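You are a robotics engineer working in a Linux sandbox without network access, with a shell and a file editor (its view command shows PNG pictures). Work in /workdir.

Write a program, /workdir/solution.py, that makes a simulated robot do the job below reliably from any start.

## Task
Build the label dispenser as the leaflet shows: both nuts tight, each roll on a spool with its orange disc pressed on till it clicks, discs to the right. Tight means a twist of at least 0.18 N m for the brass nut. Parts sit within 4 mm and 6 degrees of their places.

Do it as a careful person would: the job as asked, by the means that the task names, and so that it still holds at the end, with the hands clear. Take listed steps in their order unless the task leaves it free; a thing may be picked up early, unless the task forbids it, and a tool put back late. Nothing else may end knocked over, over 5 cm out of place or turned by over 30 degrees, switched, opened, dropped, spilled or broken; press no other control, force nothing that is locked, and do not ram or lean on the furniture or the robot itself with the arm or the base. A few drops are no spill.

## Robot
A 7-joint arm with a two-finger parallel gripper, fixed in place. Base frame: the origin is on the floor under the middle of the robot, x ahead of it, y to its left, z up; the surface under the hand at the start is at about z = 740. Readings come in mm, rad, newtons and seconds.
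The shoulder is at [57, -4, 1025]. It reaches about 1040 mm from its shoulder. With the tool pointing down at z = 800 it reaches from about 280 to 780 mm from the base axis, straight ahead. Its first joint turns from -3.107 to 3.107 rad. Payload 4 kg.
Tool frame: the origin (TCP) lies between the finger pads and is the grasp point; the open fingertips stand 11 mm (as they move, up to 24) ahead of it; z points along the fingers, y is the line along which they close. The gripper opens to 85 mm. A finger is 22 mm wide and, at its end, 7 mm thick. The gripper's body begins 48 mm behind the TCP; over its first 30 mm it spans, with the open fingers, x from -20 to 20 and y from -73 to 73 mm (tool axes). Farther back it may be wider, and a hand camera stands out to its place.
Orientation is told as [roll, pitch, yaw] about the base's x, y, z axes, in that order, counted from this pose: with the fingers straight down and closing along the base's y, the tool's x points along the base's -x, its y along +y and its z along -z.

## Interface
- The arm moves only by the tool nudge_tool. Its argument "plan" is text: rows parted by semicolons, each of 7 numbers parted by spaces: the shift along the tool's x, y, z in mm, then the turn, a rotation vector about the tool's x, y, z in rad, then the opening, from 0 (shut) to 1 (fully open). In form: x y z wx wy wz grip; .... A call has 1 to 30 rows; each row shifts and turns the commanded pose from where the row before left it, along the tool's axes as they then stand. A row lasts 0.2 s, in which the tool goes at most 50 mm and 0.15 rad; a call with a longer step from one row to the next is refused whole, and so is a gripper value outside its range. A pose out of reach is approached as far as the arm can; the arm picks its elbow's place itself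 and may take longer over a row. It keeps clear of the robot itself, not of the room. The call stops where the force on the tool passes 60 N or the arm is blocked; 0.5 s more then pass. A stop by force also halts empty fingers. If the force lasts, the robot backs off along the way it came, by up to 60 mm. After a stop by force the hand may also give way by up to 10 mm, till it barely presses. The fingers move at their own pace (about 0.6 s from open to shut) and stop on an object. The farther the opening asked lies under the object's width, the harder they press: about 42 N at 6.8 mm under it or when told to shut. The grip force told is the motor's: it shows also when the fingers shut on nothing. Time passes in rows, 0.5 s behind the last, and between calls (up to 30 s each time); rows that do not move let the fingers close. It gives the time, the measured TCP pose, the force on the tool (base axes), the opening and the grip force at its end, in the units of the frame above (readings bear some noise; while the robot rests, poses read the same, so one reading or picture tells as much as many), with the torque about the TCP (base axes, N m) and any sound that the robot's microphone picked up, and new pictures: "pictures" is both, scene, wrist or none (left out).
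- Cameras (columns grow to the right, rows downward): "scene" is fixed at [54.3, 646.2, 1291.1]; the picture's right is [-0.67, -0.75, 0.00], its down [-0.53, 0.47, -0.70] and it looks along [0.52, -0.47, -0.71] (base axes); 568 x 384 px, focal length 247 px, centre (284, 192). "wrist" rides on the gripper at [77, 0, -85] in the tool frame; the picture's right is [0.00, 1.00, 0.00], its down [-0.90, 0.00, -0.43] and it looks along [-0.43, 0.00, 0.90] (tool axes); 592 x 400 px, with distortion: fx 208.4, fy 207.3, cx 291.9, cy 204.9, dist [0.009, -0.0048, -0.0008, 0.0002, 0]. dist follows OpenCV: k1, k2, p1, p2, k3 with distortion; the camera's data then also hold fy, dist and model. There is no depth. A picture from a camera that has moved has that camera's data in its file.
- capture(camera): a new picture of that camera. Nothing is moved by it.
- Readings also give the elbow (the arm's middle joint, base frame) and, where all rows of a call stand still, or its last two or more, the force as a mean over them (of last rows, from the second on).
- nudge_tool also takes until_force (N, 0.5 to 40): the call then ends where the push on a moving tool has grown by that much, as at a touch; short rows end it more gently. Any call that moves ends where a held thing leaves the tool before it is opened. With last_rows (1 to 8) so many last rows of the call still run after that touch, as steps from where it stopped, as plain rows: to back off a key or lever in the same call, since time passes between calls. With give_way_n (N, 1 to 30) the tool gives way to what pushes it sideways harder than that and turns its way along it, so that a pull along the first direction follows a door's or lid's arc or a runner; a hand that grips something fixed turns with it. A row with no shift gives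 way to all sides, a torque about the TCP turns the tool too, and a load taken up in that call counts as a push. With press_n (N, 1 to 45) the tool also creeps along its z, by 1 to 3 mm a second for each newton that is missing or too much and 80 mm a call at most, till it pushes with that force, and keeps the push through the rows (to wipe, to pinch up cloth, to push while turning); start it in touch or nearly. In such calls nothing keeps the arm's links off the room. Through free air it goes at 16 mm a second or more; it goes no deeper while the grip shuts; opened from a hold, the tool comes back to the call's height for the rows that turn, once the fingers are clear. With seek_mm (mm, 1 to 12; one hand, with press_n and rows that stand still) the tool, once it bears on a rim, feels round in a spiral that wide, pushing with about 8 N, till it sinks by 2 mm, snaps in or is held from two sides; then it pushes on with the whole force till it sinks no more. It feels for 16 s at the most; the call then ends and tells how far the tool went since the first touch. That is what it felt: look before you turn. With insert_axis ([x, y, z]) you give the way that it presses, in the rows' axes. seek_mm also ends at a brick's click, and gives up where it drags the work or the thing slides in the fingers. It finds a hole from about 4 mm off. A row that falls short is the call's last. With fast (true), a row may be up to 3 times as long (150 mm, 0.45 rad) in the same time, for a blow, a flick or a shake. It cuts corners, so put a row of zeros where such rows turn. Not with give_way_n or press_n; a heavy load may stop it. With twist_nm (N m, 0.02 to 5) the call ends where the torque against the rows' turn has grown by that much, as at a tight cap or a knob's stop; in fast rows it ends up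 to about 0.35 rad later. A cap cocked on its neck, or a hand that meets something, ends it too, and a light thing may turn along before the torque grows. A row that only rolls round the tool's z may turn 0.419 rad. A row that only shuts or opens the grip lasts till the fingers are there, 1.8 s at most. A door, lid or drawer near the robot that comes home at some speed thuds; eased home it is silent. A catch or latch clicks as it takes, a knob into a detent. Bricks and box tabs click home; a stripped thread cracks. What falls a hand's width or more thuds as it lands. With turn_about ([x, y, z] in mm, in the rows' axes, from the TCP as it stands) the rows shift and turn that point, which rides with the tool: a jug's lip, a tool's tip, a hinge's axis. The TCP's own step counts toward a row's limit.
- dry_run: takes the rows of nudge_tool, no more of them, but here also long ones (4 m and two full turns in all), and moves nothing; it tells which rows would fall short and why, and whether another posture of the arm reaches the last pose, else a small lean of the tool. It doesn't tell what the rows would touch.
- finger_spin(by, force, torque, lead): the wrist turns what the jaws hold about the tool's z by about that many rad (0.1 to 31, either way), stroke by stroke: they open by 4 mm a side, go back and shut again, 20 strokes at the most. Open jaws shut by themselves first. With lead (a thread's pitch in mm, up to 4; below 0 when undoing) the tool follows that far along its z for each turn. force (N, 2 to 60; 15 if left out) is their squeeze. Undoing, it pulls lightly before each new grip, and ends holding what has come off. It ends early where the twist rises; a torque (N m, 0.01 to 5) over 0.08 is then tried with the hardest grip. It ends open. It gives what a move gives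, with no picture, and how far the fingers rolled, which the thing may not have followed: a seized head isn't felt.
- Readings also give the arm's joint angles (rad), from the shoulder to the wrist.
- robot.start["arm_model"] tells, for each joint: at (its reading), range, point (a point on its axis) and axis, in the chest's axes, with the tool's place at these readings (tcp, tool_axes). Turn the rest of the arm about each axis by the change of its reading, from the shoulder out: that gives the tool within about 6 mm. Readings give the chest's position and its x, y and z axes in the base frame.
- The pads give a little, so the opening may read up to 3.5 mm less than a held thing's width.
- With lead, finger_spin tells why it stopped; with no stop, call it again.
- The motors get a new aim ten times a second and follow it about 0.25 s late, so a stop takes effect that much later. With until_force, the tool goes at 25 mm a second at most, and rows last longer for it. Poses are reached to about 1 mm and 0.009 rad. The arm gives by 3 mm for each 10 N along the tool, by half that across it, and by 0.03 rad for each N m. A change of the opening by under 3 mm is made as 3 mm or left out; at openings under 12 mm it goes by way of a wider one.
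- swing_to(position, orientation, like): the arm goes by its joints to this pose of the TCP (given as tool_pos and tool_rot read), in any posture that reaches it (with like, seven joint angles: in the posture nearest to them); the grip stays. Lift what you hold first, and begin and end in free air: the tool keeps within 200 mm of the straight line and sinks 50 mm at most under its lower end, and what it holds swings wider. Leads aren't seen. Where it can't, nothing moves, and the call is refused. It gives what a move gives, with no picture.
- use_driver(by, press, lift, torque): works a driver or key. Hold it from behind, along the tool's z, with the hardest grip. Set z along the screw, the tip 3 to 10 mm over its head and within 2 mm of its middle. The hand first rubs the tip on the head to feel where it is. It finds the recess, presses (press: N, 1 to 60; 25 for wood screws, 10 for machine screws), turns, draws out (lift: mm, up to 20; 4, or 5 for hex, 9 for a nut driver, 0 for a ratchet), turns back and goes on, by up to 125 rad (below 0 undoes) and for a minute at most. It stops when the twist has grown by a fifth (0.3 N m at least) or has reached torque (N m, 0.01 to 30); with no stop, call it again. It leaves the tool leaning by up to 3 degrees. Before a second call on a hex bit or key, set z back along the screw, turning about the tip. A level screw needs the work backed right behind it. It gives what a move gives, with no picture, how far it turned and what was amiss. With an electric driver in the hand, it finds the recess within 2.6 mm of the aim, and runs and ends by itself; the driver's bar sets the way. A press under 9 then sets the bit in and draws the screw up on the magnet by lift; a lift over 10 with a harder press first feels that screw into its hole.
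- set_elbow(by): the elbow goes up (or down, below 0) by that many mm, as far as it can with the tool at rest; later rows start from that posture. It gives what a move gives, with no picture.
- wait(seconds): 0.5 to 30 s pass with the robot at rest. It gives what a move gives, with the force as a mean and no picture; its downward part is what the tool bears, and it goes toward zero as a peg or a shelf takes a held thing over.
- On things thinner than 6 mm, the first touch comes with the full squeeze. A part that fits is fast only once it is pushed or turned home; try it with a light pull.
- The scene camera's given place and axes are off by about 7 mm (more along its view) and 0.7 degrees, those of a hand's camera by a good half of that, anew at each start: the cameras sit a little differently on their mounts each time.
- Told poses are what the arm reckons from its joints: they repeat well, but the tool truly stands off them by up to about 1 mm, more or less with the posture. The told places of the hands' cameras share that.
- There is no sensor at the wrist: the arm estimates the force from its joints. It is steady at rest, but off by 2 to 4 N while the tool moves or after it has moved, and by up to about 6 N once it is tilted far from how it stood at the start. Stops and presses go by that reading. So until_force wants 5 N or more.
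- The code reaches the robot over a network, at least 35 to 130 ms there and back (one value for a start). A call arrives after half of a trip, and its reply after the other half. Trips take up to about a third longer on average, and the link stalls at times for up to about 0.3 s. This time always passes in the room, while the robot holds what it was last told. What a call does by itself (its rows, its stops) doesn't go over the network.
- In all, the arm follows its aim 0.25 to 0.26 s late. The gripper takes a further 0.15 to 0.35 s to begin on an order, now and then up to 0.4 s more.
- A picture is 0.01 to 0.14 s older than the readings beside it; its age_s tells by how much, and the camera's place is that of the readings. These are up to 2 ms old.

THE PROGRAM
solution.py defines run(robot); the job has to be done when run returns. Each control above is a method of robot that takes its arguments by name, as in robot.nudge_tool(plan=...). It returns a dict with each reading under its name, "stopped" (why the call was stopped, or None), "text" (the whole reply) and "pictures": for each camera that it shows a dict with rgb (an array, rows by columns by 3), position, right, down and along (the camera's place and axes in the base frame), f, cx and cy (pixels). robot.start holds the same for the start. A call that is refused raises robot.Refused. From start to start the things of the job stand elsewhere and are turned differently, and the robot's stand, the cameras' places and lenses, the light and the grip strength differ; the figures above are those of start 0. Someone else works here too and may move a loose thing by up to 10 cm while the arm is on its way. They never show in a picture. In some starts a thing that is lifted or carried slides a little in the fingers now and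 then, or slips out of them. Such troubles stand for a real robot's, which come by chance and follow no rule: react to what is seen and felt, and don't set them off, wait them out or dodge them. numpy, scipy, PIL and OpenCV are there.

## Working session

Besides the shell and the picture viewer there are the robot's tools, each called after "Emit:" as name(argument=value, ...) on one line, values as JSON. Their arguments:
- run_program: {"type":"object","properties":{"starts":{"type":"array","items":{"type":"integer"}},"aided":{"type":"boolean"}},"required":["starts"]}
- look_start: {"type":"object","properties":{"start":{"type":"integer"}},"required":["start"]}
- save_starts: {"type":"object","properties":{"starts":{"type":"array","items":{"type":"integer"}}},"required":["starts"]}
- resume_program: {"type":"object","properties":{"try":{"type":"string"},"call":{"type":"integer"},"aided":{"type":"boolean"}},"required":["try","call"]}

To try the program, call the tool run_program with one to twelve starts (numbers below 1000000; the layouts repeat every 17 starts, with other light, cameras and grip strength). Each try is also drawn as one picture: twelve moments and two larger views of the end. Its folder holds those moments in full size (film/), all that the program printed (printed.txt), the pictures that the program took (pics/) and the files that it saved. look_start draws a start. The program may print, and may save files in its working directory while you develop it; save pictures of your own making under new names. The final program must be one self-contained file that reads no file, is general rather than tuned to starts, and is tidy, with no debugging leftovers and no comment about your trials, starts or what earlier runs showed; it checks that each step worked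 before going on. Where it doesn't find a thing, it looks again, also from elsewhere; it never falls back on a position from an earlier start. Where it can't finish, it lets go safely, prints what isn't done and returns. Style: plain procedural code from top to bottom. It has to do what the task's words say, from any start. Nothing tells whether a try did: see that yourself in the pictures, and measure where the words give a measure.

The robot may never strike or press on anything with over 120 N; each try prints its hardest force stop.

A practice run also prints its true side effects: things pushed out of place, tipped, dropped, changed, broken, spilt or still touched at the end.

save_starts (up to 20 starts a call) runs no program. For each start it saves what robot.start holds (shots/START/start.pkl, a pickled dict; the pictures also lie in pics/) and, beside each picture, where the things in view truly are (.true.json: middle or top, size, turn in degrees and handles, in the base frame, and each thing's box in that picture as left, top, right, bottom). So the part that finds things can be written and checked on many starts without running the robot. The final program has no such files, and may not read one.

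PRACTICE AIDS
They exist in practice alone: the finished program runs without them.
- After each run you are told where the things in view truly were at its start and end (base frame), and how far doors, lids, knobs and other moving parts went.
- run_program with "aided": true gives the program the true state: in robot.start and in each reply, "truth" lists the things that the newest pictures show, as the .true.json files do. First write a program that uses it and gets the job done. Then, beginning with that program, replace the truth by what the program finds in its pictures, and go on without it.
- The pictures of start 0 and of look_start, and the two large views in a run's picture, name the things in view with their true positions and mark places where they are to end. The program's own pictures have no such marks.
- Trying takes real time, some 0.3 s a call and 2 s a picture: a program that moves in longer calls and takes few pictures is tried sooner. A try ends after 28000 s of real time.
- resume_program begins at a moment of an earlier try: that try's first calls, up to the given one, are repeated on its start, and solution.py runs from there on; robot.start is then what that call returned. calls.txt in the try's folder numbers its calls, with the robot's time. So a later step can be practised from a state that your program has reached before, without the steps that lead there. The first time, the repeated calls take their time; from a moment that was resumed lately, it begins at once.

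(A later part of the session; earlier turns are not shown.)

View /workdir/tmp/all0.png

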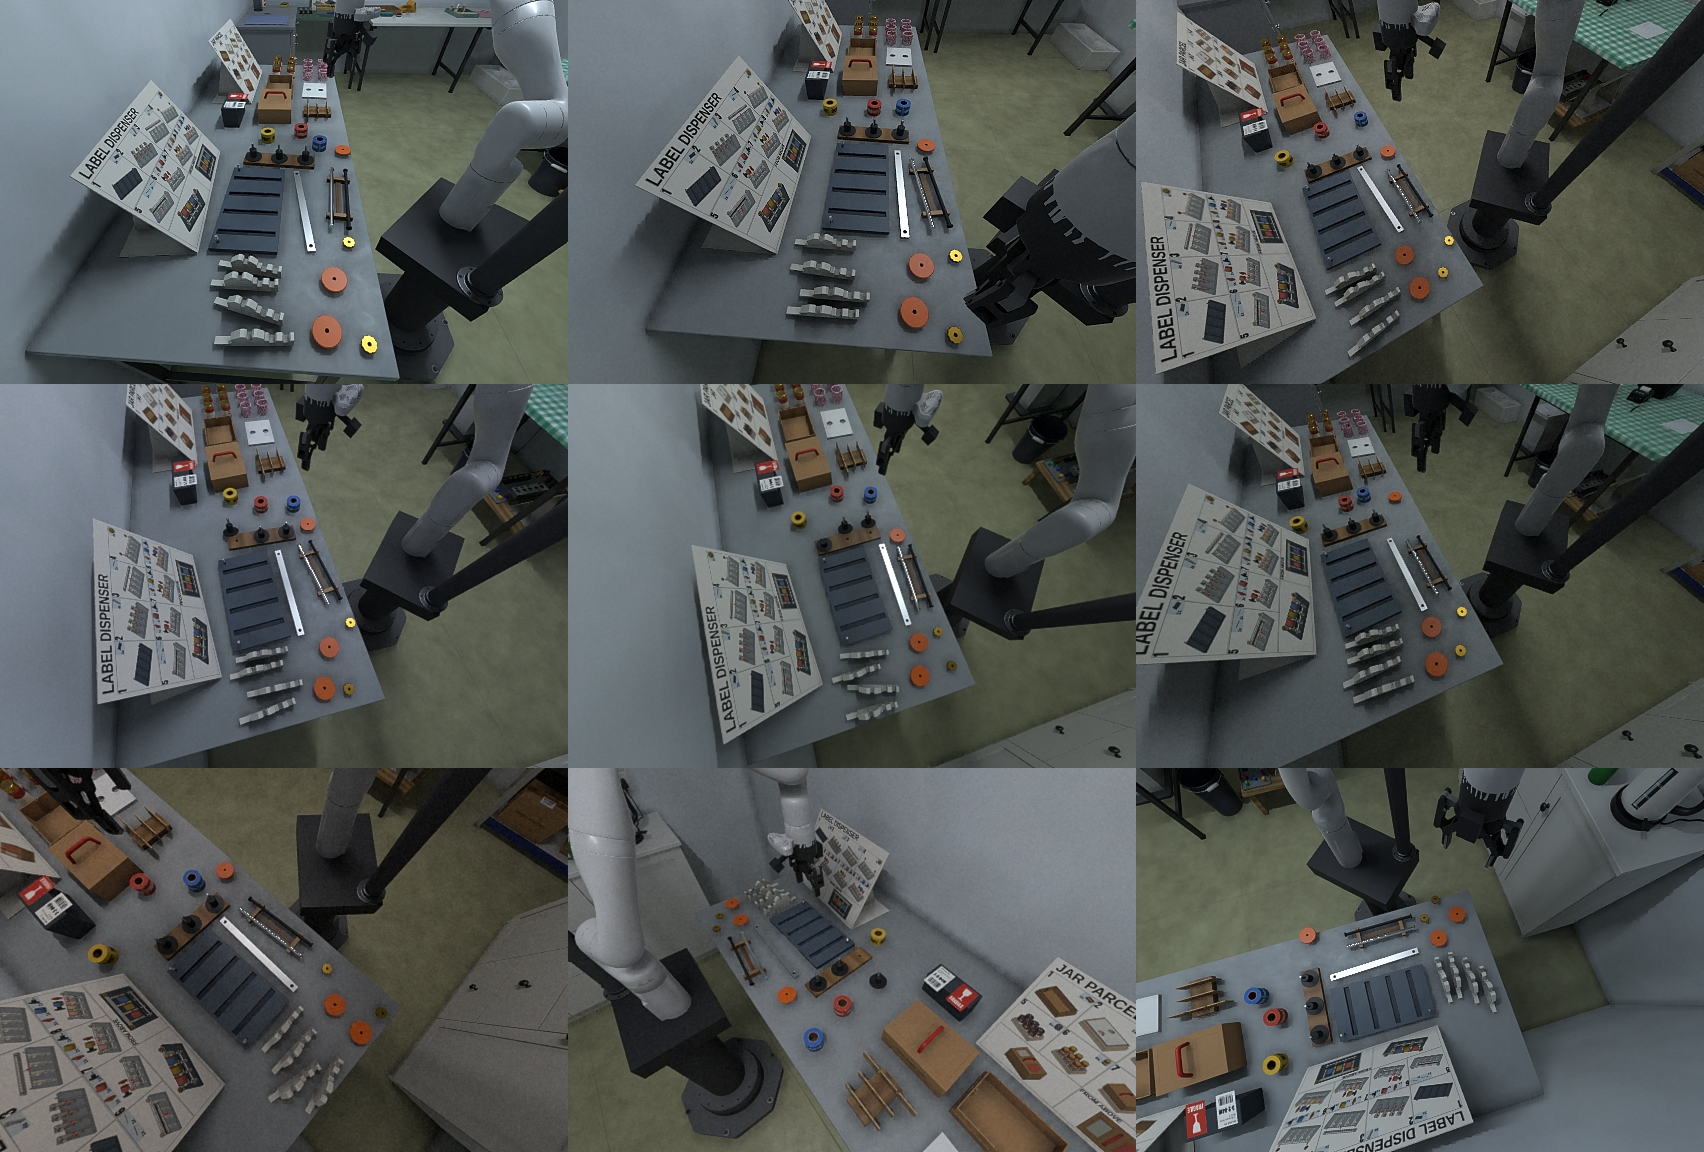

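View /workdir/tmp/all1.png

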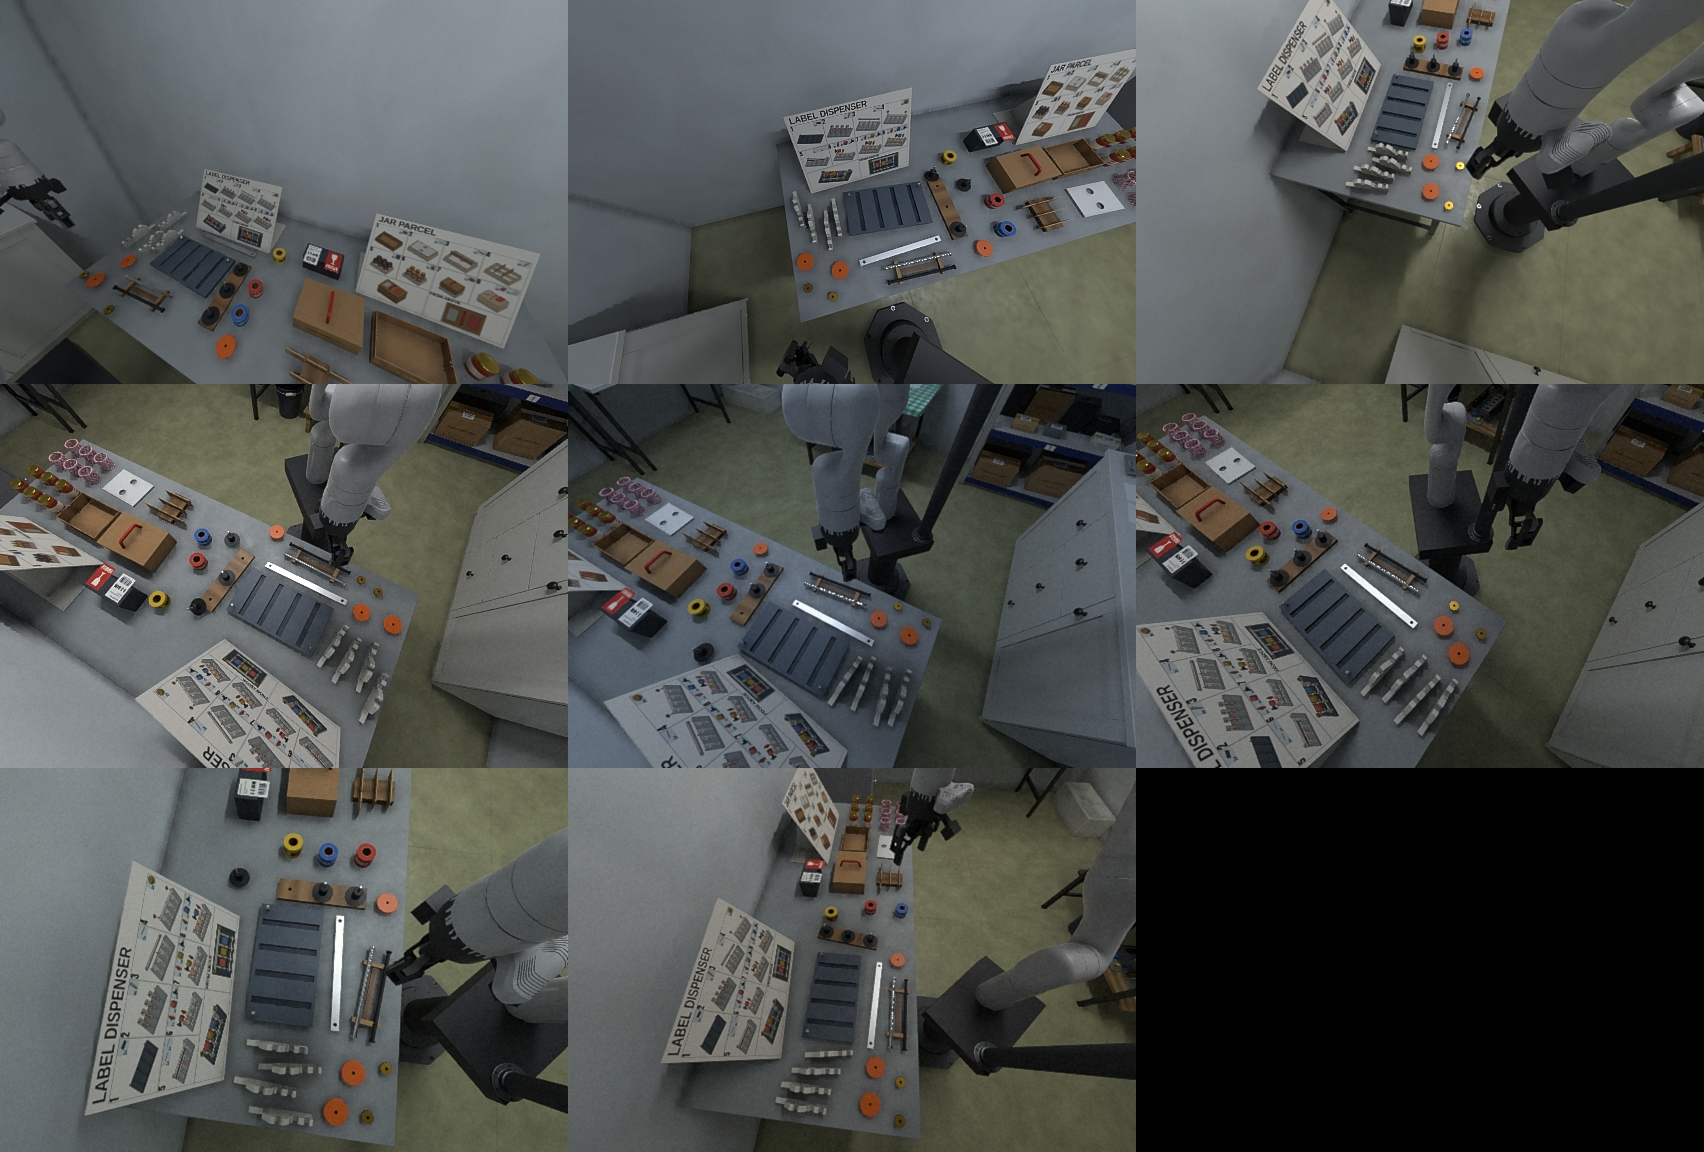

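```bash
cd /workdir && cat > lib0.py <<'EOF'
import numpy as np, cv2, pickle
from scipy.spatial.transform import Rotation as Rot
R0 = np.diag([-1., 1., -1.])
S = {}
def rot_of(rpy): return Rot.from_euler('xyz', rpy).as_matrix() @ R0
def rpy_of(R): return Rot.from_matrix(R @ R0).as_euler('xyz')
def down(yaw): return rot_of([0, 0, yaw])
def Rv(v): return Rot.from_rotvec(v).as_matrix()
def init(robot):
    S['robot'] = robot; S['r'] = robot.start
    S['p'] = np.array(robot.start['tool_pos'], float); S['R'] = rot_of(robot.start['tool_rot']); S['g'] = 1.0
    S['shots'] = []
def rows_to(p0, R_0, p, R, g, step=45., turn=0.14):
    rv = Rot.from_matrix(R_0.T @ R).as_rotvec()
    n = int(max(1, np.ceil(np.linalg.norm(p - p0) / step), np.ceil(np.linalg.norm(rv) / turn)))
    out = []; Rc = R_0
    for i in range(n):
        out.append(list(Rc.T @ (p - p0) / n) + list(rv / n) + [g]); Rc = Rc @ Rv(rv / n)
    return out
def txt(rows): return '; '.join(' '.join('%.4f' % v for v in r) for r in rows)
def go(p, R=None, g=None, step=45., turn=0.14, hold=0, **kw):
    p = np.array(p, float); R = S['R'] if R is None else R; g = S['g'] if g is None else g
    rows = rows_to(S['p'], S['R'], p, R, g, step, turn) + [[0]*6+[g]]*hold
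    for i in range(0, len(rows), 30):
        r = S['robot'].nudge_tool(plan=txt(rows[i:i+30]), **kw)
        if r['stopped']: break
    S['r'] = r; S['g'] = g
    if r['stopped']:
        print('STOP', r['stopped']); S['p'] = np.array(r['tool_pos'], float); S['R'] = rot_of(r['tool_rot'])
    else:
        S['p'] = p; S['R'] = R
    print('go', np.round(p, 1), '->', r['tool_pos'], r['tool_rot'], r['force'], r['gripper_width'], r['joint angles'])
    return r
def snap(name, cam='wrist'):
    r = S['robot'].capture(camera=cam)
    pic = r['pictures'][cam]
    S['shots'].append(dict(name=name, pic=pic, r={k: v for k, v in r.items() if k != 'pictures'}, last={k: v for k, v in S['r'].items() if k != 'pictures'}))
    pickle.dump(S['shots'], open('shots.pkl', 'wb'))
    return r
CAM_P = np.array([77., 0, -85]); CAM_A = np.array([-0.432, 0, 0.902])
def cam_pose(target, dist, yaw, pitch):
    """tool pose so that the camera looks at target from dist; pitch = angle of view from vertical"""
    R = down(yaw) @ Rv([0, -(pitch - np.arcsin(0.432)), 0])
    c = np.array(target, float) - R @ CAM_A * dist
    return c - R @ CAM_P, R
EOF
cat > e1.py <<'EOF'
def run(robot):
    init(robot)
    print(robot.start['text']); print(robot.start.get('truth'))
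    B = np.array([469., 405, 740]); u = np.array([.7071, -.7071, 0]); v = np.array([.7071, .7071, 0]); z = np.array([0, 0, 1.])
    yaw = np.radians(45)
    p, R = cam_pose(B + 200*v + 100*z, 330, yaw, np.radians(45))
    print(R @ CAM_A)
    r = go(p, R); print(r['text'])
    r = snap('leaf'); print(r['text'], r.keys())
    go(B + 200*z - 60*v, down(yaw)); snap('base')
    go(B + 200*z - 60*v - 250*u, down(yaw)); snap('plates')
    go(B + 200*z - 60*v + 250*u, down(yaw)); snap('spools')
EOF
cat lib0.py e1.py > solution.py
```

```text
(no output)
```

Emit:
run_program(starts=[0], aided=true)

```text
start 0: the program ran to its end; ended at 10 s after 8 calls; force stops 0; side effects: none; picture: runs/003_start0/film.png
truly, at the start (base frame, mm): dispenser base middle [469.0, 405.0, 763.0], turned -45.0 degrees; side plate middle [187.0, 609.0, 769.0], turned -41.0 degrees; side plate middle [239.0, 585.0, 769.0], turned -57.0 degrees; side plate middle [288.0, 559.0, 769.0], turned -45.0 degrees; side plate middle [312.0, 528.0, 769.0], turned -52.0 degrees; locking bar middle [371.0, 298.0, 746.0], turned -36.0 degrees; steel rod middle [339.0, 210.0, 757.0], turned 41.0 degrees; rubber rod middle [306.0, 181.0, 757.0], turned 41.0 degrees; spool middle [510.0, 150.0, 780.0], turned -48.0 degrees; red label roll middle [649.0, 35.0, 760.0], turned 129.0 degrees; spool middle [576.0, 210.0, 780.0], turned -48.0 degrees; yellow label roll middle [709.0, 153.0, 760.0], turned 80.0 degrees; spool middle [643.0, 270.0, 780.0], turned -48.0 degrees; blue label roll middle [540.0, 46.0, 760.0], turned 162.0 degrees; brass nut middle [38.0, 452.0, 747.0], turned 39.0 degrees; brass nut middle [204.0, 301.0, 747.0], turned -89.0 degrees
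truly, at the end (base frame, mm): dispenser base middle [469.0, 405.0, 763.0], turned -45.0 degrees; side plate middle [187.0, 609.0, 769.0], turned -41.0 degrees; side plate middle [239.0, 585.0, 769.0], turned -57.0 degrees; side plate middle [288.0, 559.0, 769.0], turned -45.0 degrees; side plate middle [312.0, 528.0, 769.0], turned -52.0 degrees; locking bar middle [371.0, 298.0, 746.0], turned -36.0 degrees; steel rod middle [339.0, 210.0, 757.0], turned 41.0 degrees; rubber rod middle [306.0, 181.0, 757.0], turned 41.0 degrees; spool middle [510.0, 150.0, 780.0], turned -48.0 degrees; red label roll middle [649.0, 35.0, 760.0], turned 129.0 degrees; spool middle [576.0, 210.0, 780.0], turned -48.0 degrees; yellow label roll middle [709.0, 153.0, 760.0], turned 80.0 degrees; spool middle [643.0, 270.0, 780.0], turned -48.0 degrees; blue label roll middle [540.0, 46.0, 760.0], turned 162.0 degrees; brass nut middle [38.0, 452.0, 747.0], turned 39.0 degrees; brass nut middle [204.0, 301.0, 747.0], turned -89.0 degrees
: 'steel rod', 'centre': [339.0, 210.0, 757.0], 'size': [16.0, 16.0, 238.0], 'yaw': 41.0, 'tilt': 90, 'foot_top_z': [748.0, 766.0]}, {'name': 'rubber rod', 'centre': [306.0, 181.0, 757.0], 'size': [16.0, 16.0, 238.0], 'yaw': 41.0, 'tilt': 90, 'foot_top_z': [748.0, 766.0]}, {'name': 'spool', 'centre': [510.0, 150.0, 780.0], 'size': [58.0, 58.0, 66.0], 'yaw': -48.0, 'tilt': 0, 'foot_top_z': [747.0, 813.0]}, {'name': 'red label roll', 'centre': [649.0, 35.0, 760.0], 'size': [51.0, 51.0, 40.0], 'yaw': 129.0, 'tilt': 0, 'foot_top_z': [740.0, 780.0]}, {'name': 'spool', 'centre': [576.0, 210.0, 780.0], 'size': [58.0, 58.0, 66.0], 'yaw': -48.0, 'tilt': 0, 'foot_top_z': [747.0, 813.0]}, {'name': 'yellow label roll', 'centre': [709.0, 153.0, 760.0], 'size': [51.0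, 51.0, 40.0], 'yaw': 80.0, 'tilt': 0, 'foot_top_z': [740.0, 780.0]}, {'name': 'spool', 'centre': [643.0, 270.0, 780.0], 'size': [58.0, 58.0, 66.0], 'yaw': -48.0, 'tilt': 0, 'foot_top_z': [747.0, 813.0]}, {'name': 'blue label roll', 'centre': [540.0, 46.0, 760.0], 'size': [51.0, 51.0, 40.0], 'yaw': 162.0, 'tilt': 0, 'foot_top_z': [740.0, 780.0]}, {'name': 'brass nut', 'centre': [38.0, 452.0, 747.0], 'size': [29.0, 29.0, 15.0], 'yaw': 39.0, 'tilt': 0, 'foot_top_z': [740.0, 755.0]}, {'name': 'brass nut', 'centre': [204.0, 301.0, 747.0], 'size': [29.0, 29.0, 15.0], 'yaw': -89.0, 'tilt': 0, 'foot_top_z': [740.0, 755.0]}]
[ 0.50002969  0.50002969 -0.707226  ]
go [ 516.7  452.7 1018.8] -> [516.5, 453.4, 1018.4] [0.0, -0.337, 0.784] [-0.3, -0.4, -0.3] 85.1 [0.25, 0.944, -1.381, 1.162, 1.119, 1.384, 2.534]
clock: 2.9
tool_pos: [516.5, 453.4, 1018.4]
tool_rot: [0.0, -0.337, 0.784]
force: [-0.3, -0.4, -0.3]
wrist_torque: [0.14, -0.12, 0.06]
gripper_width: 85.1
grasp_force: 0.2
joint angles: [0.25, 0.944, -1.381, 1.162, 1.119, 1.384, 2.534]
elbow: [389.1, 73.0, 1276.1]
joints allow a turn about the tool's z of: [6.283, -0.524]
chest position: [-0.0, 0.1, 1024.8]
chest axes: [[1.0, 0.0001, 0.0], [-0.0001, 1.0, 0.0], [0.0, 0.0, 1.0]]
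taken dict_keys(['stopped', 'text', 'taken', 'truth', 'pictures'])
go [426.6 362.6 940. ] -> [427.3, 362.1, 941.0] [0.0, -0.007, 0.782] [0.3, -0.6, -0.4] 85.1 [0.168, 0.981, -1.379, 1.396, 0.96, 1.504, 2.438]
go [249.8 539.3 940. ] -> [250.2, 539.5, 939.9] [-0.003, 0.0, 0.782] [1.3, 0.2, -2.1] 85.1 [0.754, 1.012, -1.248, 1.148, 0.937, 1.545, 2.124]
go [603.3 185.8 940. ] -> [603.5, 186.9, 940.1] [0.002, -0.004, 0.784] [0.7, -0.4, -0.2] 85.1 [-0.162, 1.079, -1.382, 1.14, 1.049, 1.614, 2.983]
```

```bash
cd /workdir && ls -R runs/003_start0 && cat runs/003_start0/calls.txt && ls runs/003_start0/pics/*.json | head -1 | xargs cat
```

```text
runs/003_start0:
calls.txt
film
film.png
pics
printed.txt
shots.pkl
solution.py

runs/003_start0/film:
00_0s.png
01_0s.png
02_0s.png
03_6s.png
04_6s.png
05_6s.png
06_6s.png
07_6s.png
08_6s.png
09_10s.png
10_10s.png
11_10s.png

runs/003_start0/pics:
000_scene.json
000_scene.png
000_wrist.json
000_wrist.png
002_wrist.json
002_wrist.png
004_wrist.json
004_wrist.png
007_wrist.json
007_wrist.png
009_wrist.json
009_wrist.png
1 2.9 s nudge_tool
2 3.0 s capture
3 4.4 s nudge_tool
4 4.5 s capture
5 6.2 s nudge_tool
6 6.3 s capture
7 10.1 s nudge_tool
8 10.2 s capture
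{"position": [54.3, 646.2, 1291.1], "right": [-0.6654, -0.7465, 0.0], "down": [-0.5309, 0.4733, -0.703], "along": [0.5247, -0.4678, -0.7112], "f": 247.4, "cx": 284.0, "cy": 192.0, "age_s": 0.037}
```

```bash
cd /workdir && cat > up.py <<'EOF'
import sys,cv2,numpy as np
# usage: up.py out scale cols [crop x0,y0,x1,y1|-] files...
out,sc,cols,crop=sys.argv[1],float(sys.argv[2]),int(sys.argv[3]),sys.argv[4]
ims=[]
for f in sys.argv[5:]:
    im=cv2.imread(f)
    if crop!='-':
        a,b,c,d=map(int,crop.split(',')); im=im[b:d,a:c]
    ims.append(cv2.resize(im,None,fx=sc,fy=sc,interpolation=cv2.INTER_CUBIC))
h=max(i.shape[0] for i in ims);w=max(i.shape[1] for i in ims)
ims=[cv2.copyMakeBorder(i,0,h-i.shape[0],0,w-i.shape[1],cv2.BORDER_CONSTANT) for i in ims]
while len(ims)%cols: ims.append(np.zeros_like(ims[0]))
cv2.imwrite(out,np.vstack([np.hstack(ims[i:i+cols]) for i in range(0,len(ims),cols)]))
EOF
python3 up.py tmp/a.png 1.5 2 - runs/003_start0/pics/00[2479]_wrist.png
```

```text
(no output)
```

View /workdir/tmp/a.png

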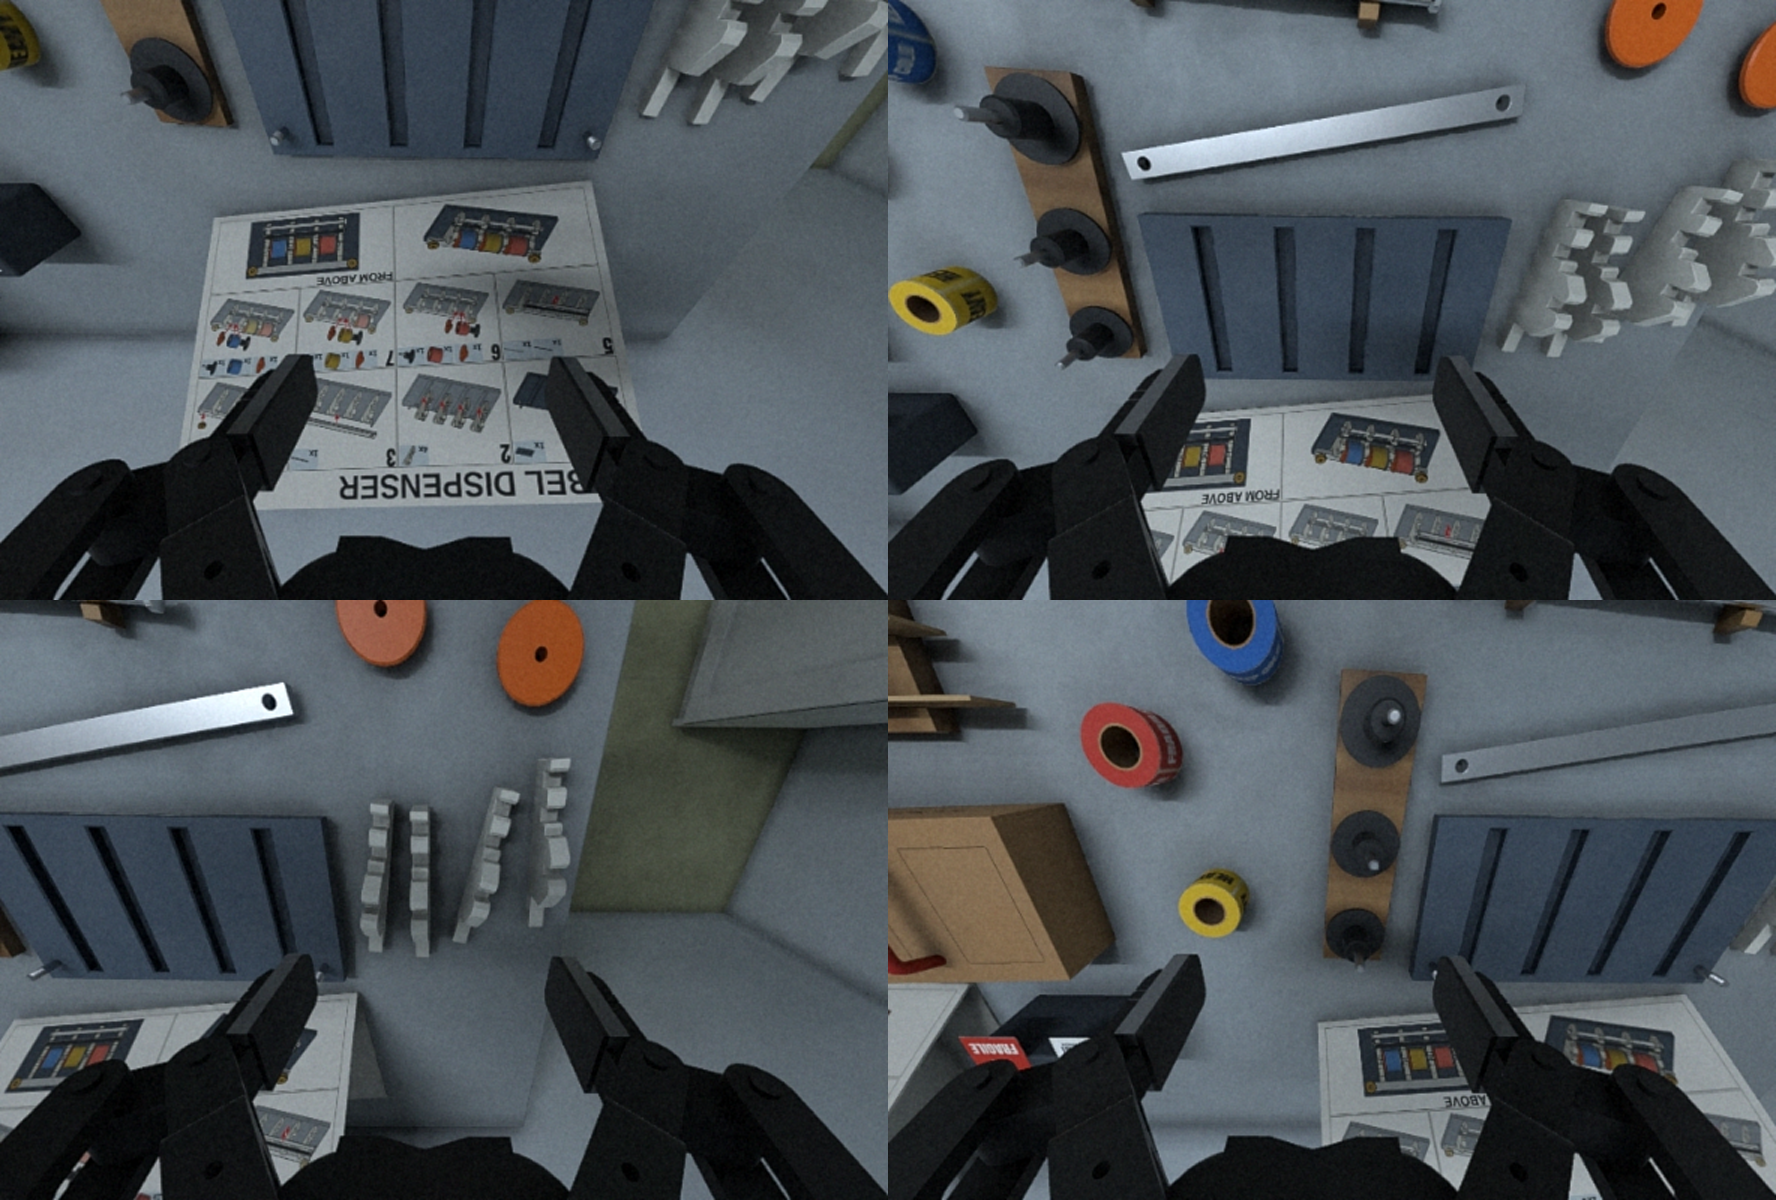

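```bash
cd /workdir && cat > geo.py <<'EOF'
import numpy as np, json, cv2, pickle
def cam(f):
    c=json.load(open(f)); return {k:(np.array(v) if isinstance(v,list) else v) for k,v in c.items()}
def ray(c,px):
    K=np.array([[c['f'],0,c['cx']],[0,c.get('fy',c['f']),c['cy']],[0,0,1]])
    n=cv2.undistortPoints(np.array(px,float).reshape(-1,1,2),K,np.array(c.get('dist',[0]*5),float)).reshape(-1,2)
    d=n[:,:1]*c['right']+n[:,1:]*c['down']+c['along']
    return d/np.linalg.norm(d,axis=1,keepdims=True)
def onz(c,px,z):
    d=ray(c,px); return c['position']+d*((z-c['position'][2])/d[:,2:])
def tri(obs):
    A=np.zeros((3,3));b=np.zeros(3)
    for c,px in obs:
        d=ray(c,px)[0];M=np.eye(3)-np.outer(d,d);A+=M;b+=M@c['position']
    return np.linalg.solve(A,b)
def proj(c,P):
    P=np.atleast_2d(P)-c['position']; x=P@c['right']/(P@c['along']); y=P@c['down']/(P@c['along'])
    k1,k2,p1,p2,k3=c.get('dist',[0]*5); r2=x*x+y*y; s=1+k1*r2+k2*r2*r2+k3*r2**3
    xd=x*s+2*p1*x*y+p2*(r2+2*x*x); yd=y*s+p1*(r2+2*y*y)+2*p2*x*y
    return np.stack([c['f']*xd+c['cx'],c.get('fy',c['f'])*yd+c['cy']],1)
EOF
python3 -c "
from geo import *
d='runs/003_start0/pics/'
s=cam(d+'000_scene.json');a=cam(d+'002_wrist.json');b=cam(d+'004_wrist.json')
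print(onz(a,[[215/1.5,217/1.5],[592/1.5,181/1.5]],742))
print(tri([(a,[215/1.5,217/1.5]),(s,[219,147])]),tri([(a,[592/1.5,181/1.5]),(s,[199,254])]))
print(tri([(a,[340/1.5,498/1.5]),(s,[137,103])]))
print(tri([(a,[590/1.5,495/1.5]),(s,[95,151])]))
"
```

```text
[[757.81705847 328.89465792 742.        ]
 [430.10212975 597.47283922 742.        ]]
[712.19151425 342.89427653 800.63202895] [430.52367231 590.10169492 753.10122578]
[ 714.10497404  531.70136074 1009.9855682 ]
[ 560.24529421  656.8898916  1012.99330878]
```

```bash
cd /workdir && cat > e1.py <<'EOF'
def run(robot):
    init(robot)
    O = np.array([430., 593, 748]); h = np.array([.773, -.634, 0]); b = np.array([.634, .773, 0]); z = np.array([0, 0, 1.])
    a = np.radians(26.6); up = b*np.sin(a) + z*np.cos(a); n = b*np.cos(a) - z*np.sin(a)
    R = np.stack([up, np.cross(n, up), n], 1)
    R = R @ Rv([0, 0.25, 0])
    first = True
    for hh, row in ((255, [60, 155, 255, 350]), (160, [350, 255, 155, 60]), (95, [110, 300])):
        for w in row:
            c = O + h*w + up*(hh+15) - n*(140 if hh > 100 else 165)
            if hh < 100: R = np.stack([up, np.cross(n, up), n], 1); c = c + up*30
            p = c - R @ CAM_P
            if first:
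                r = robot.swing_to(position=list(p - 60*n), orientation=list(rpy_of(R))); print(r['text'])
                S['p'] = p - 60*n; S['R'] = R; first = False
            go(p, R); snap('leaf')
EOF
cat lib0.py e1.py > solution.py
```

```text
(no output)
```

Emit:
run_program(starts=[0])

```text
start 0: the program ran to its end; ended at 22 s after 21 calls; force stops 0; side effects: none; picture: runs/004_start0/film.png
truly, at the start (base frame, mm): dispenser base middle [469.0, 405.0, 763.0], turned -45.0 degrees; side plate middle [187.0, 609.0, 769.0], turned -41.0 degrees; side plate middle [239.0, 585.0, 769.0], turned -57.0 degrees; side plate middle [288.0, 559.0, 769.0], turned -45.0 degrees; side plate middle [312.0, 528.0, 769.0], turned -52.0 degrees; locking bar middle [371.0, 298.0, 746.0], turned -36.0 degrees; steel rod middle [339.0, 210.0, 757.0], turned 41.0 degrees; rubber rod middle [306.0, 181.0, 757.0], turned 41.0 degrees; spool middle [510.0, 150.0, 780.0], turned -48.0 degrees; red label roll middle [649.0, 35.0, 760.0], turned 129.0 degrees; spool middle [576.0, 210.0, 780.0], turned -48.0 degrees; yellow label roll middle [709.0, 153.0, 760.0], turned 80.0 degrees; spool middle [643.0, 270.0, 780.0], turned -48.0 degrees; blue label roll middle [540.0, 46.0, 760.0], turned 162.0 degrees; brass nut middle [38.0, 452.0, 747.0], turned 39.0 degrees; brass nut middle [204.0, 301.0, 747.0], turned -89.0 degrees
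truly, at the end (base frame, mm): dispenser base middle [469.0, 405.0, 763.0], turned -45.0 degrees; side plate middle [187.0, 609.0, 769.0], turned -41.0 degrees; side plate middle [239.0, 585.0, 769.0], turned -57.0 degrees; side plate middle [288.0, 559.0, 769.0], turned -45.0 degrees; side plate middle [312.0, 528.0, 769.0], turned -52.0 degrees; locking bar middle [371.0, 298.0, 746.0], turned -36.0 degrees; steel rod middle [339.0, 210.0, 757.0], turned 41.0 degrees; rubber rod middle [306.0, 181.0, 757.0], turned 41.0 degrees; spool middle [510.0, 150.0, 780.0], turned -48.0 degrees; red label roll middle [649.0, 35.0, 760.0], turned 129.0 degrees; spool middle [576.0, 210.0, 780.0], turned -48.0 degrees; spool middle [643.0, 270.0, 780.0], turned -48.0 degrees; blue label roll middle [540.0, 46.0, 760.0], turned 162.0 degrees; brass nut middle [38.0, 452.0, 747.0], turned 39.0 degrees; brass nut middle [204.0, 301.0, 747.0], turned -89.0 degrees; clip disc middle [106.0, 495.0, 748.0], turned -166.0 degrees
clock: 8.4
tool_pos: [482.0, 561.7, 985.5]
tool_rot: [0.017, 1.356, -2.236]
force: [1.0, 0.2, 0.9]
wrist_torque: [0.01, 0.2, 0.37]
gripper_width: 85.1
grasp_force: 0.2
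joint angles: [0.422, 0.916, -0.805, 2.0, -0.234, -1.052, 0.707]
elbow: [365.1, 129.0, 1285.1]
chest position: [-0.0, 0.1, 1024.8]
chest axes: [[1.0, 0.0, 0.0], [0.0, 1.0, 0.0], [0.0, 0.0, 1.0]]
go [515.9 603.2 958.8] -> [516.1, 603.6, 959.1] [0.024, 1.356, -2.229] [1.5, 0.0, 0.9] 85.1 [0.475, 1.018, -0.757, 1.819, -0.199, -0.976, 0.724]
go [589.4 543.  958.8] -> [589.2, 542.9, 959.0] [0.016, 1.354, -2.241] [1.5, -0.7, 0.4] 85.1 [0.264, 1.028, -0.773, 1.805, -0.012, -0.84, 0.667]
go [666.7 479.6 958.8] -> [666.2, 480.1, 959.0] [0.009, 1.356, -2.248] [1.4, 0.4, 0.0] 85.1 [0.058, 1.068, -0.805, 1.716, 0.22, -0.658, 0.578]
go [740.1 419.3 958.8] -> [740.0, 418.7, 958.4] [0.014, 1.356, -2.243] [0.2, -0.1, 0.5] 85.1 [-0.127, 1.168, -0.915, 1.56, 0.456, -0.442, 0.517]
go [713.1 386.5 873.9] -> [713.3, 386.8, 874.3] [0.018, 1.358, -2.243] [1.6, -0.4, 0.0] 85.1 [-0.183, 1.307, -0.864, 1.672, 0.562, -0.614, 0.562]
go [639.7 446.7 873.9] -> [640.0, 446.7, 873.8] [0.019, 1.356, -2.239] [0.7, -0.4, 0.4] 85.1 [-0.016, 1.264, -0.822, 1.829, 0.323, -0.843, 0.695]
go [562.4 510.1 873.9] -> [562.9, 509.6, 873.6] [0.017, 1.355, -2.243] [1.4, -0.2, 0.7] 85.1 [0.194, 1.25, -0.813, 1.922, 0.12, -1.065, 0.768]
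go [489.  570.3 873.9] -> [489.6, 570.0, 874.0] [0.019, 1.356, -2.241] [0.6, -1.1, 0.9] 85.1 [0.401, 1.271, -0.846, 1.934, -0.051, -1.236, 0.829]
go [487.6 489.8 840.2] -> [487.5, 489.5, 839.8] [0.004, 1.109, -2.255] [-0.2, 0.3, -0.2] 85.1 [0.257, 1.148, -0.848, 2.082, -0.213, -1.031, 0.867]
go [634.4 369.3 840.2] -> [634.6, 369.1, 840.3] [0.003, 1.11, -2.253] [1.4, 0.1, 1.0] 85.1 [-0.173, 1.171, -0.853, 1.901, 0.138, -0.569, 0.838]
```

```bash
cd /workdir && ls runs/004_start0/pics/*wrist.png && python3 - <<'EOF'
import pickle,numpy as np,cv2
from geo import *
sh=pickle.load(open('runs/004_start0/shots.pkl','rb'))
ims=[s['pic']['rgb'][:260,100:500,::-1] for s in sh]
ims=[cv2.resize(i,None,fx=2,fy=2,interpolation=cv2.INTER_CUBIC) for i in ims]
cv2.imwrite('tmp/a.png',np.vstack([np.hstack(ims[0:2]),np.hstack(ims[2:4])]))
cv2.imwrite('tmp/b.png',np.vstack([np.hstack([ims[7],ims[6]]),np.hstack([ims[5],ims[4]])]))
cv2.imwrite('tmp/c.png',np.hstack(ims[8:]))
EOF
```

```text
runs/004_start0/pics/000_wrist.png
runs/004_start0/pics/004_wrist.png
runs/004_start0/pics/006_wrist.png
runs/004_start0/pics/008_wrist.png
runs/004_start0/pics/011_wrist.png
runs/004_start0/pics/013_wrist.png
runs/004_start0/pics/015_wrist.png
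runs/004_start0/pics/017_wrist.png
runs/004_start0/pics/020_wrist.png
runs/004_start0/pics/022_wrist.png
runs/004_start0/pics/024_wrist.png
```

View /workdir/tmp/a.png

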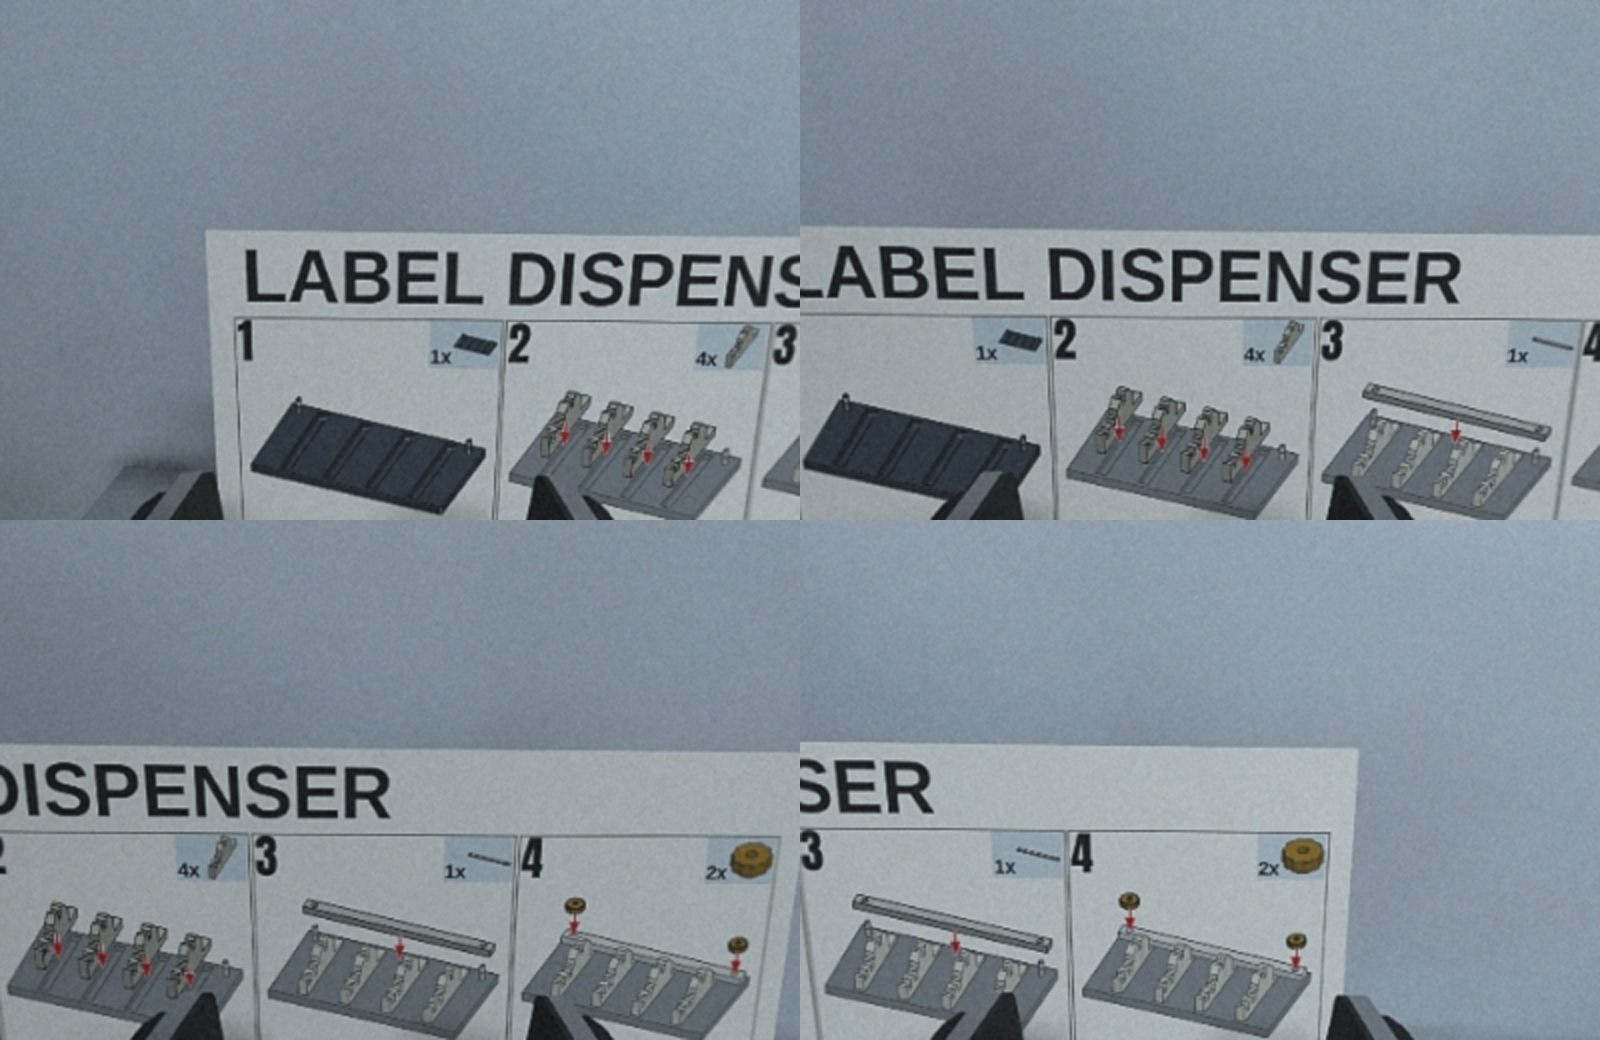

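View /workdir/tmp/c.png

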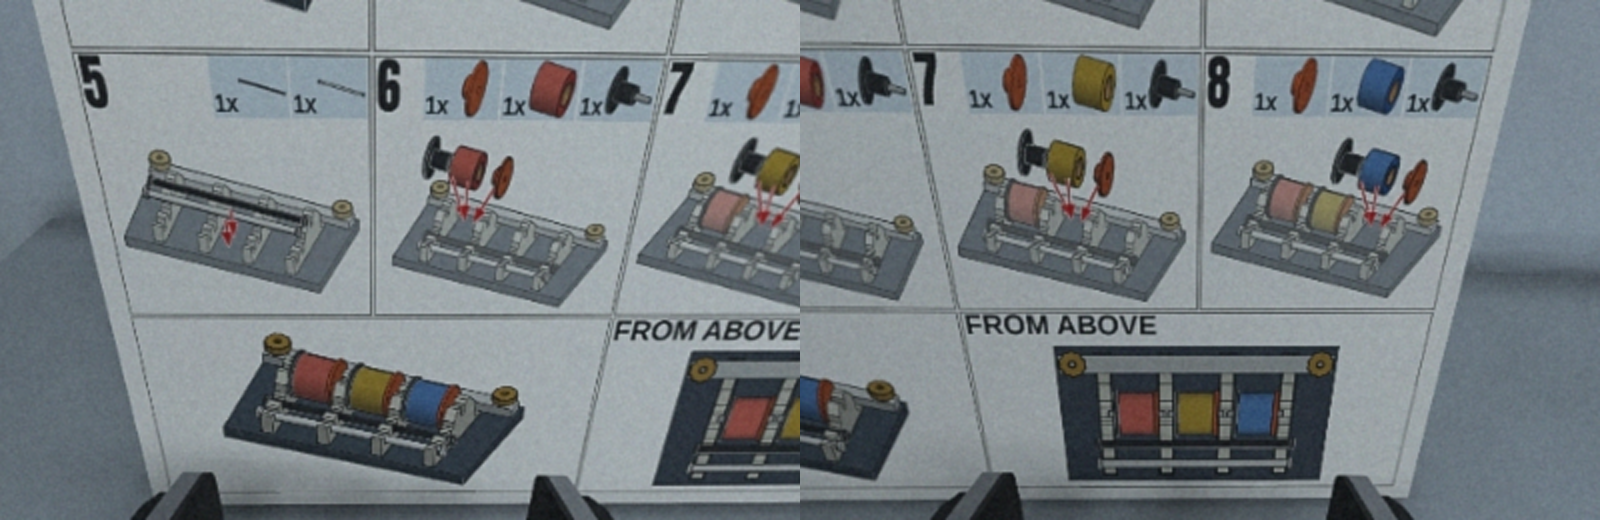

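```bash
cd /workdir && python3 - <<'EOF'
import pickle,numpy as np,cv2
sh=pickle.load(open('runs/004_start0/shots.pkl','rb'))
def cr(i,x0,y0,x1,y1,s): return cv2.resize(sh[i]['pic']['rgb'][y0:y1,x0:x1,::-1],None,fx=s,fy=s,interpolation=cv2.INTER_LANCZOS4)
a=cr(9,215,165,385,250,5); b=cr(8,200,160,370,245,5)
c=cr(6,160,110,330,240,5); d=cr(6,280,110,450,240,5)
cv2.imwrite('tmp/a.png',np.clip(np.vstack([np.hstack([a,b]),np.hstack([c,d])])*1.4,0,255).astype('uint8'))
EOF
```

```text
(no output)
```

View /workdir/tmp/a.png

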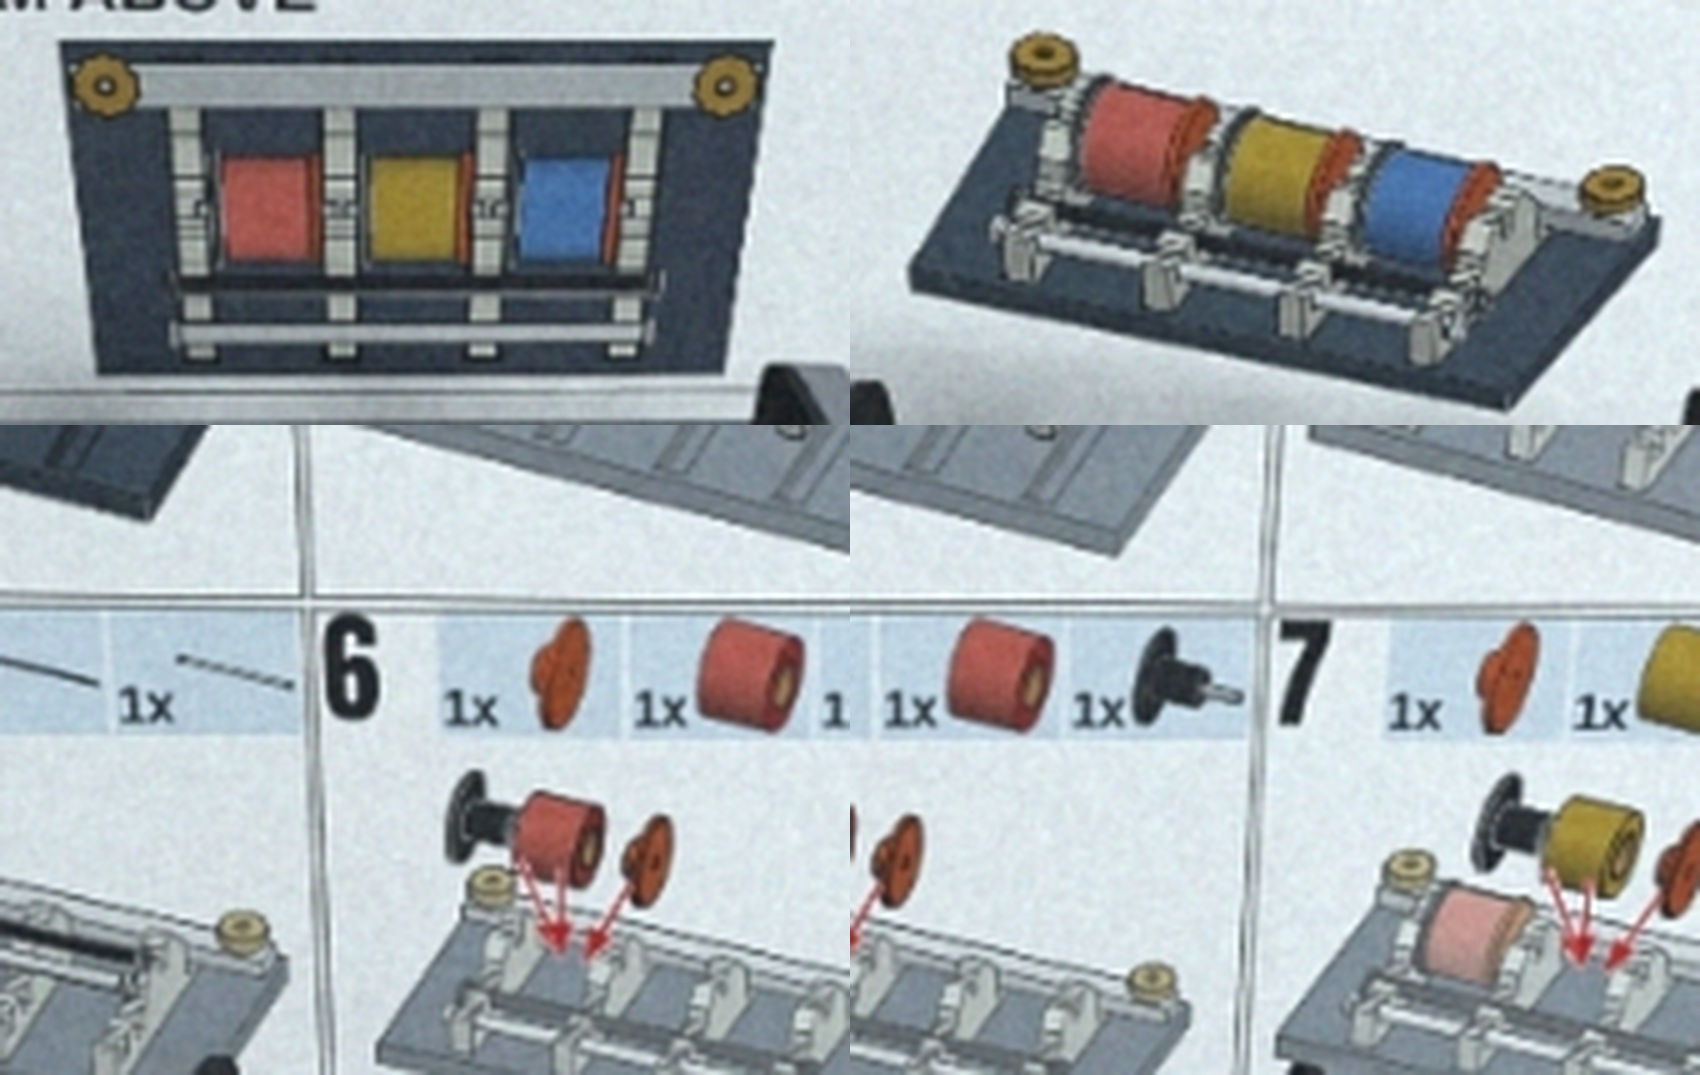

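```bash
cd /workdir && python3 - <<'EOF'
import pickle,numpy as np,cv2,json
from geo import *
out=[]
for s in range(17):
    d=pickle.load(open(f'shots/{s}/start.pkl','rb')); c=d['pictures']['scene']
    t=json.load(open(f'shots/{s}/pics/000_scene.true.json'))['things'][0]
    a=np.radians(t['yaw']); u=np.array([np.cos(a),np.sin(a),0]); v=np.array([-np.sin(a),np.cos(a),0])
    B=np.array(t['centre']); 
    X,Y=np.meshgrid(np.arange(-260,260,1.25),np.arange(330,-80,-1.25))
    P=B+X[...,None]*u+(130+Y[...,None]*0.45)*v+Y[...,None]*0.89*np.array([0,0,1])
    px=proj(c,P.reshape(-1,3)).reshape(X.shape+(2,)).astype('float32')
    im=cv2.remap(c['rgb'],px[...,0],px[...,1],cv2.INTER_CUBIC)[:,:,::-1].copy()
    cv2.putText(im,str(s),(5,25),0,0.8,(0,255,255),2)
    out.append(im)
out+= [np.zeros_like(out[0])]*3
cv2.imwrite('tmp/a.png',np.clip(1.4*np.vstack([np.hstack(out[i:i+5]) for i in range(0,20,5)]),0,255).astype('uint8'))
EOF
```

```text
(no output)
```

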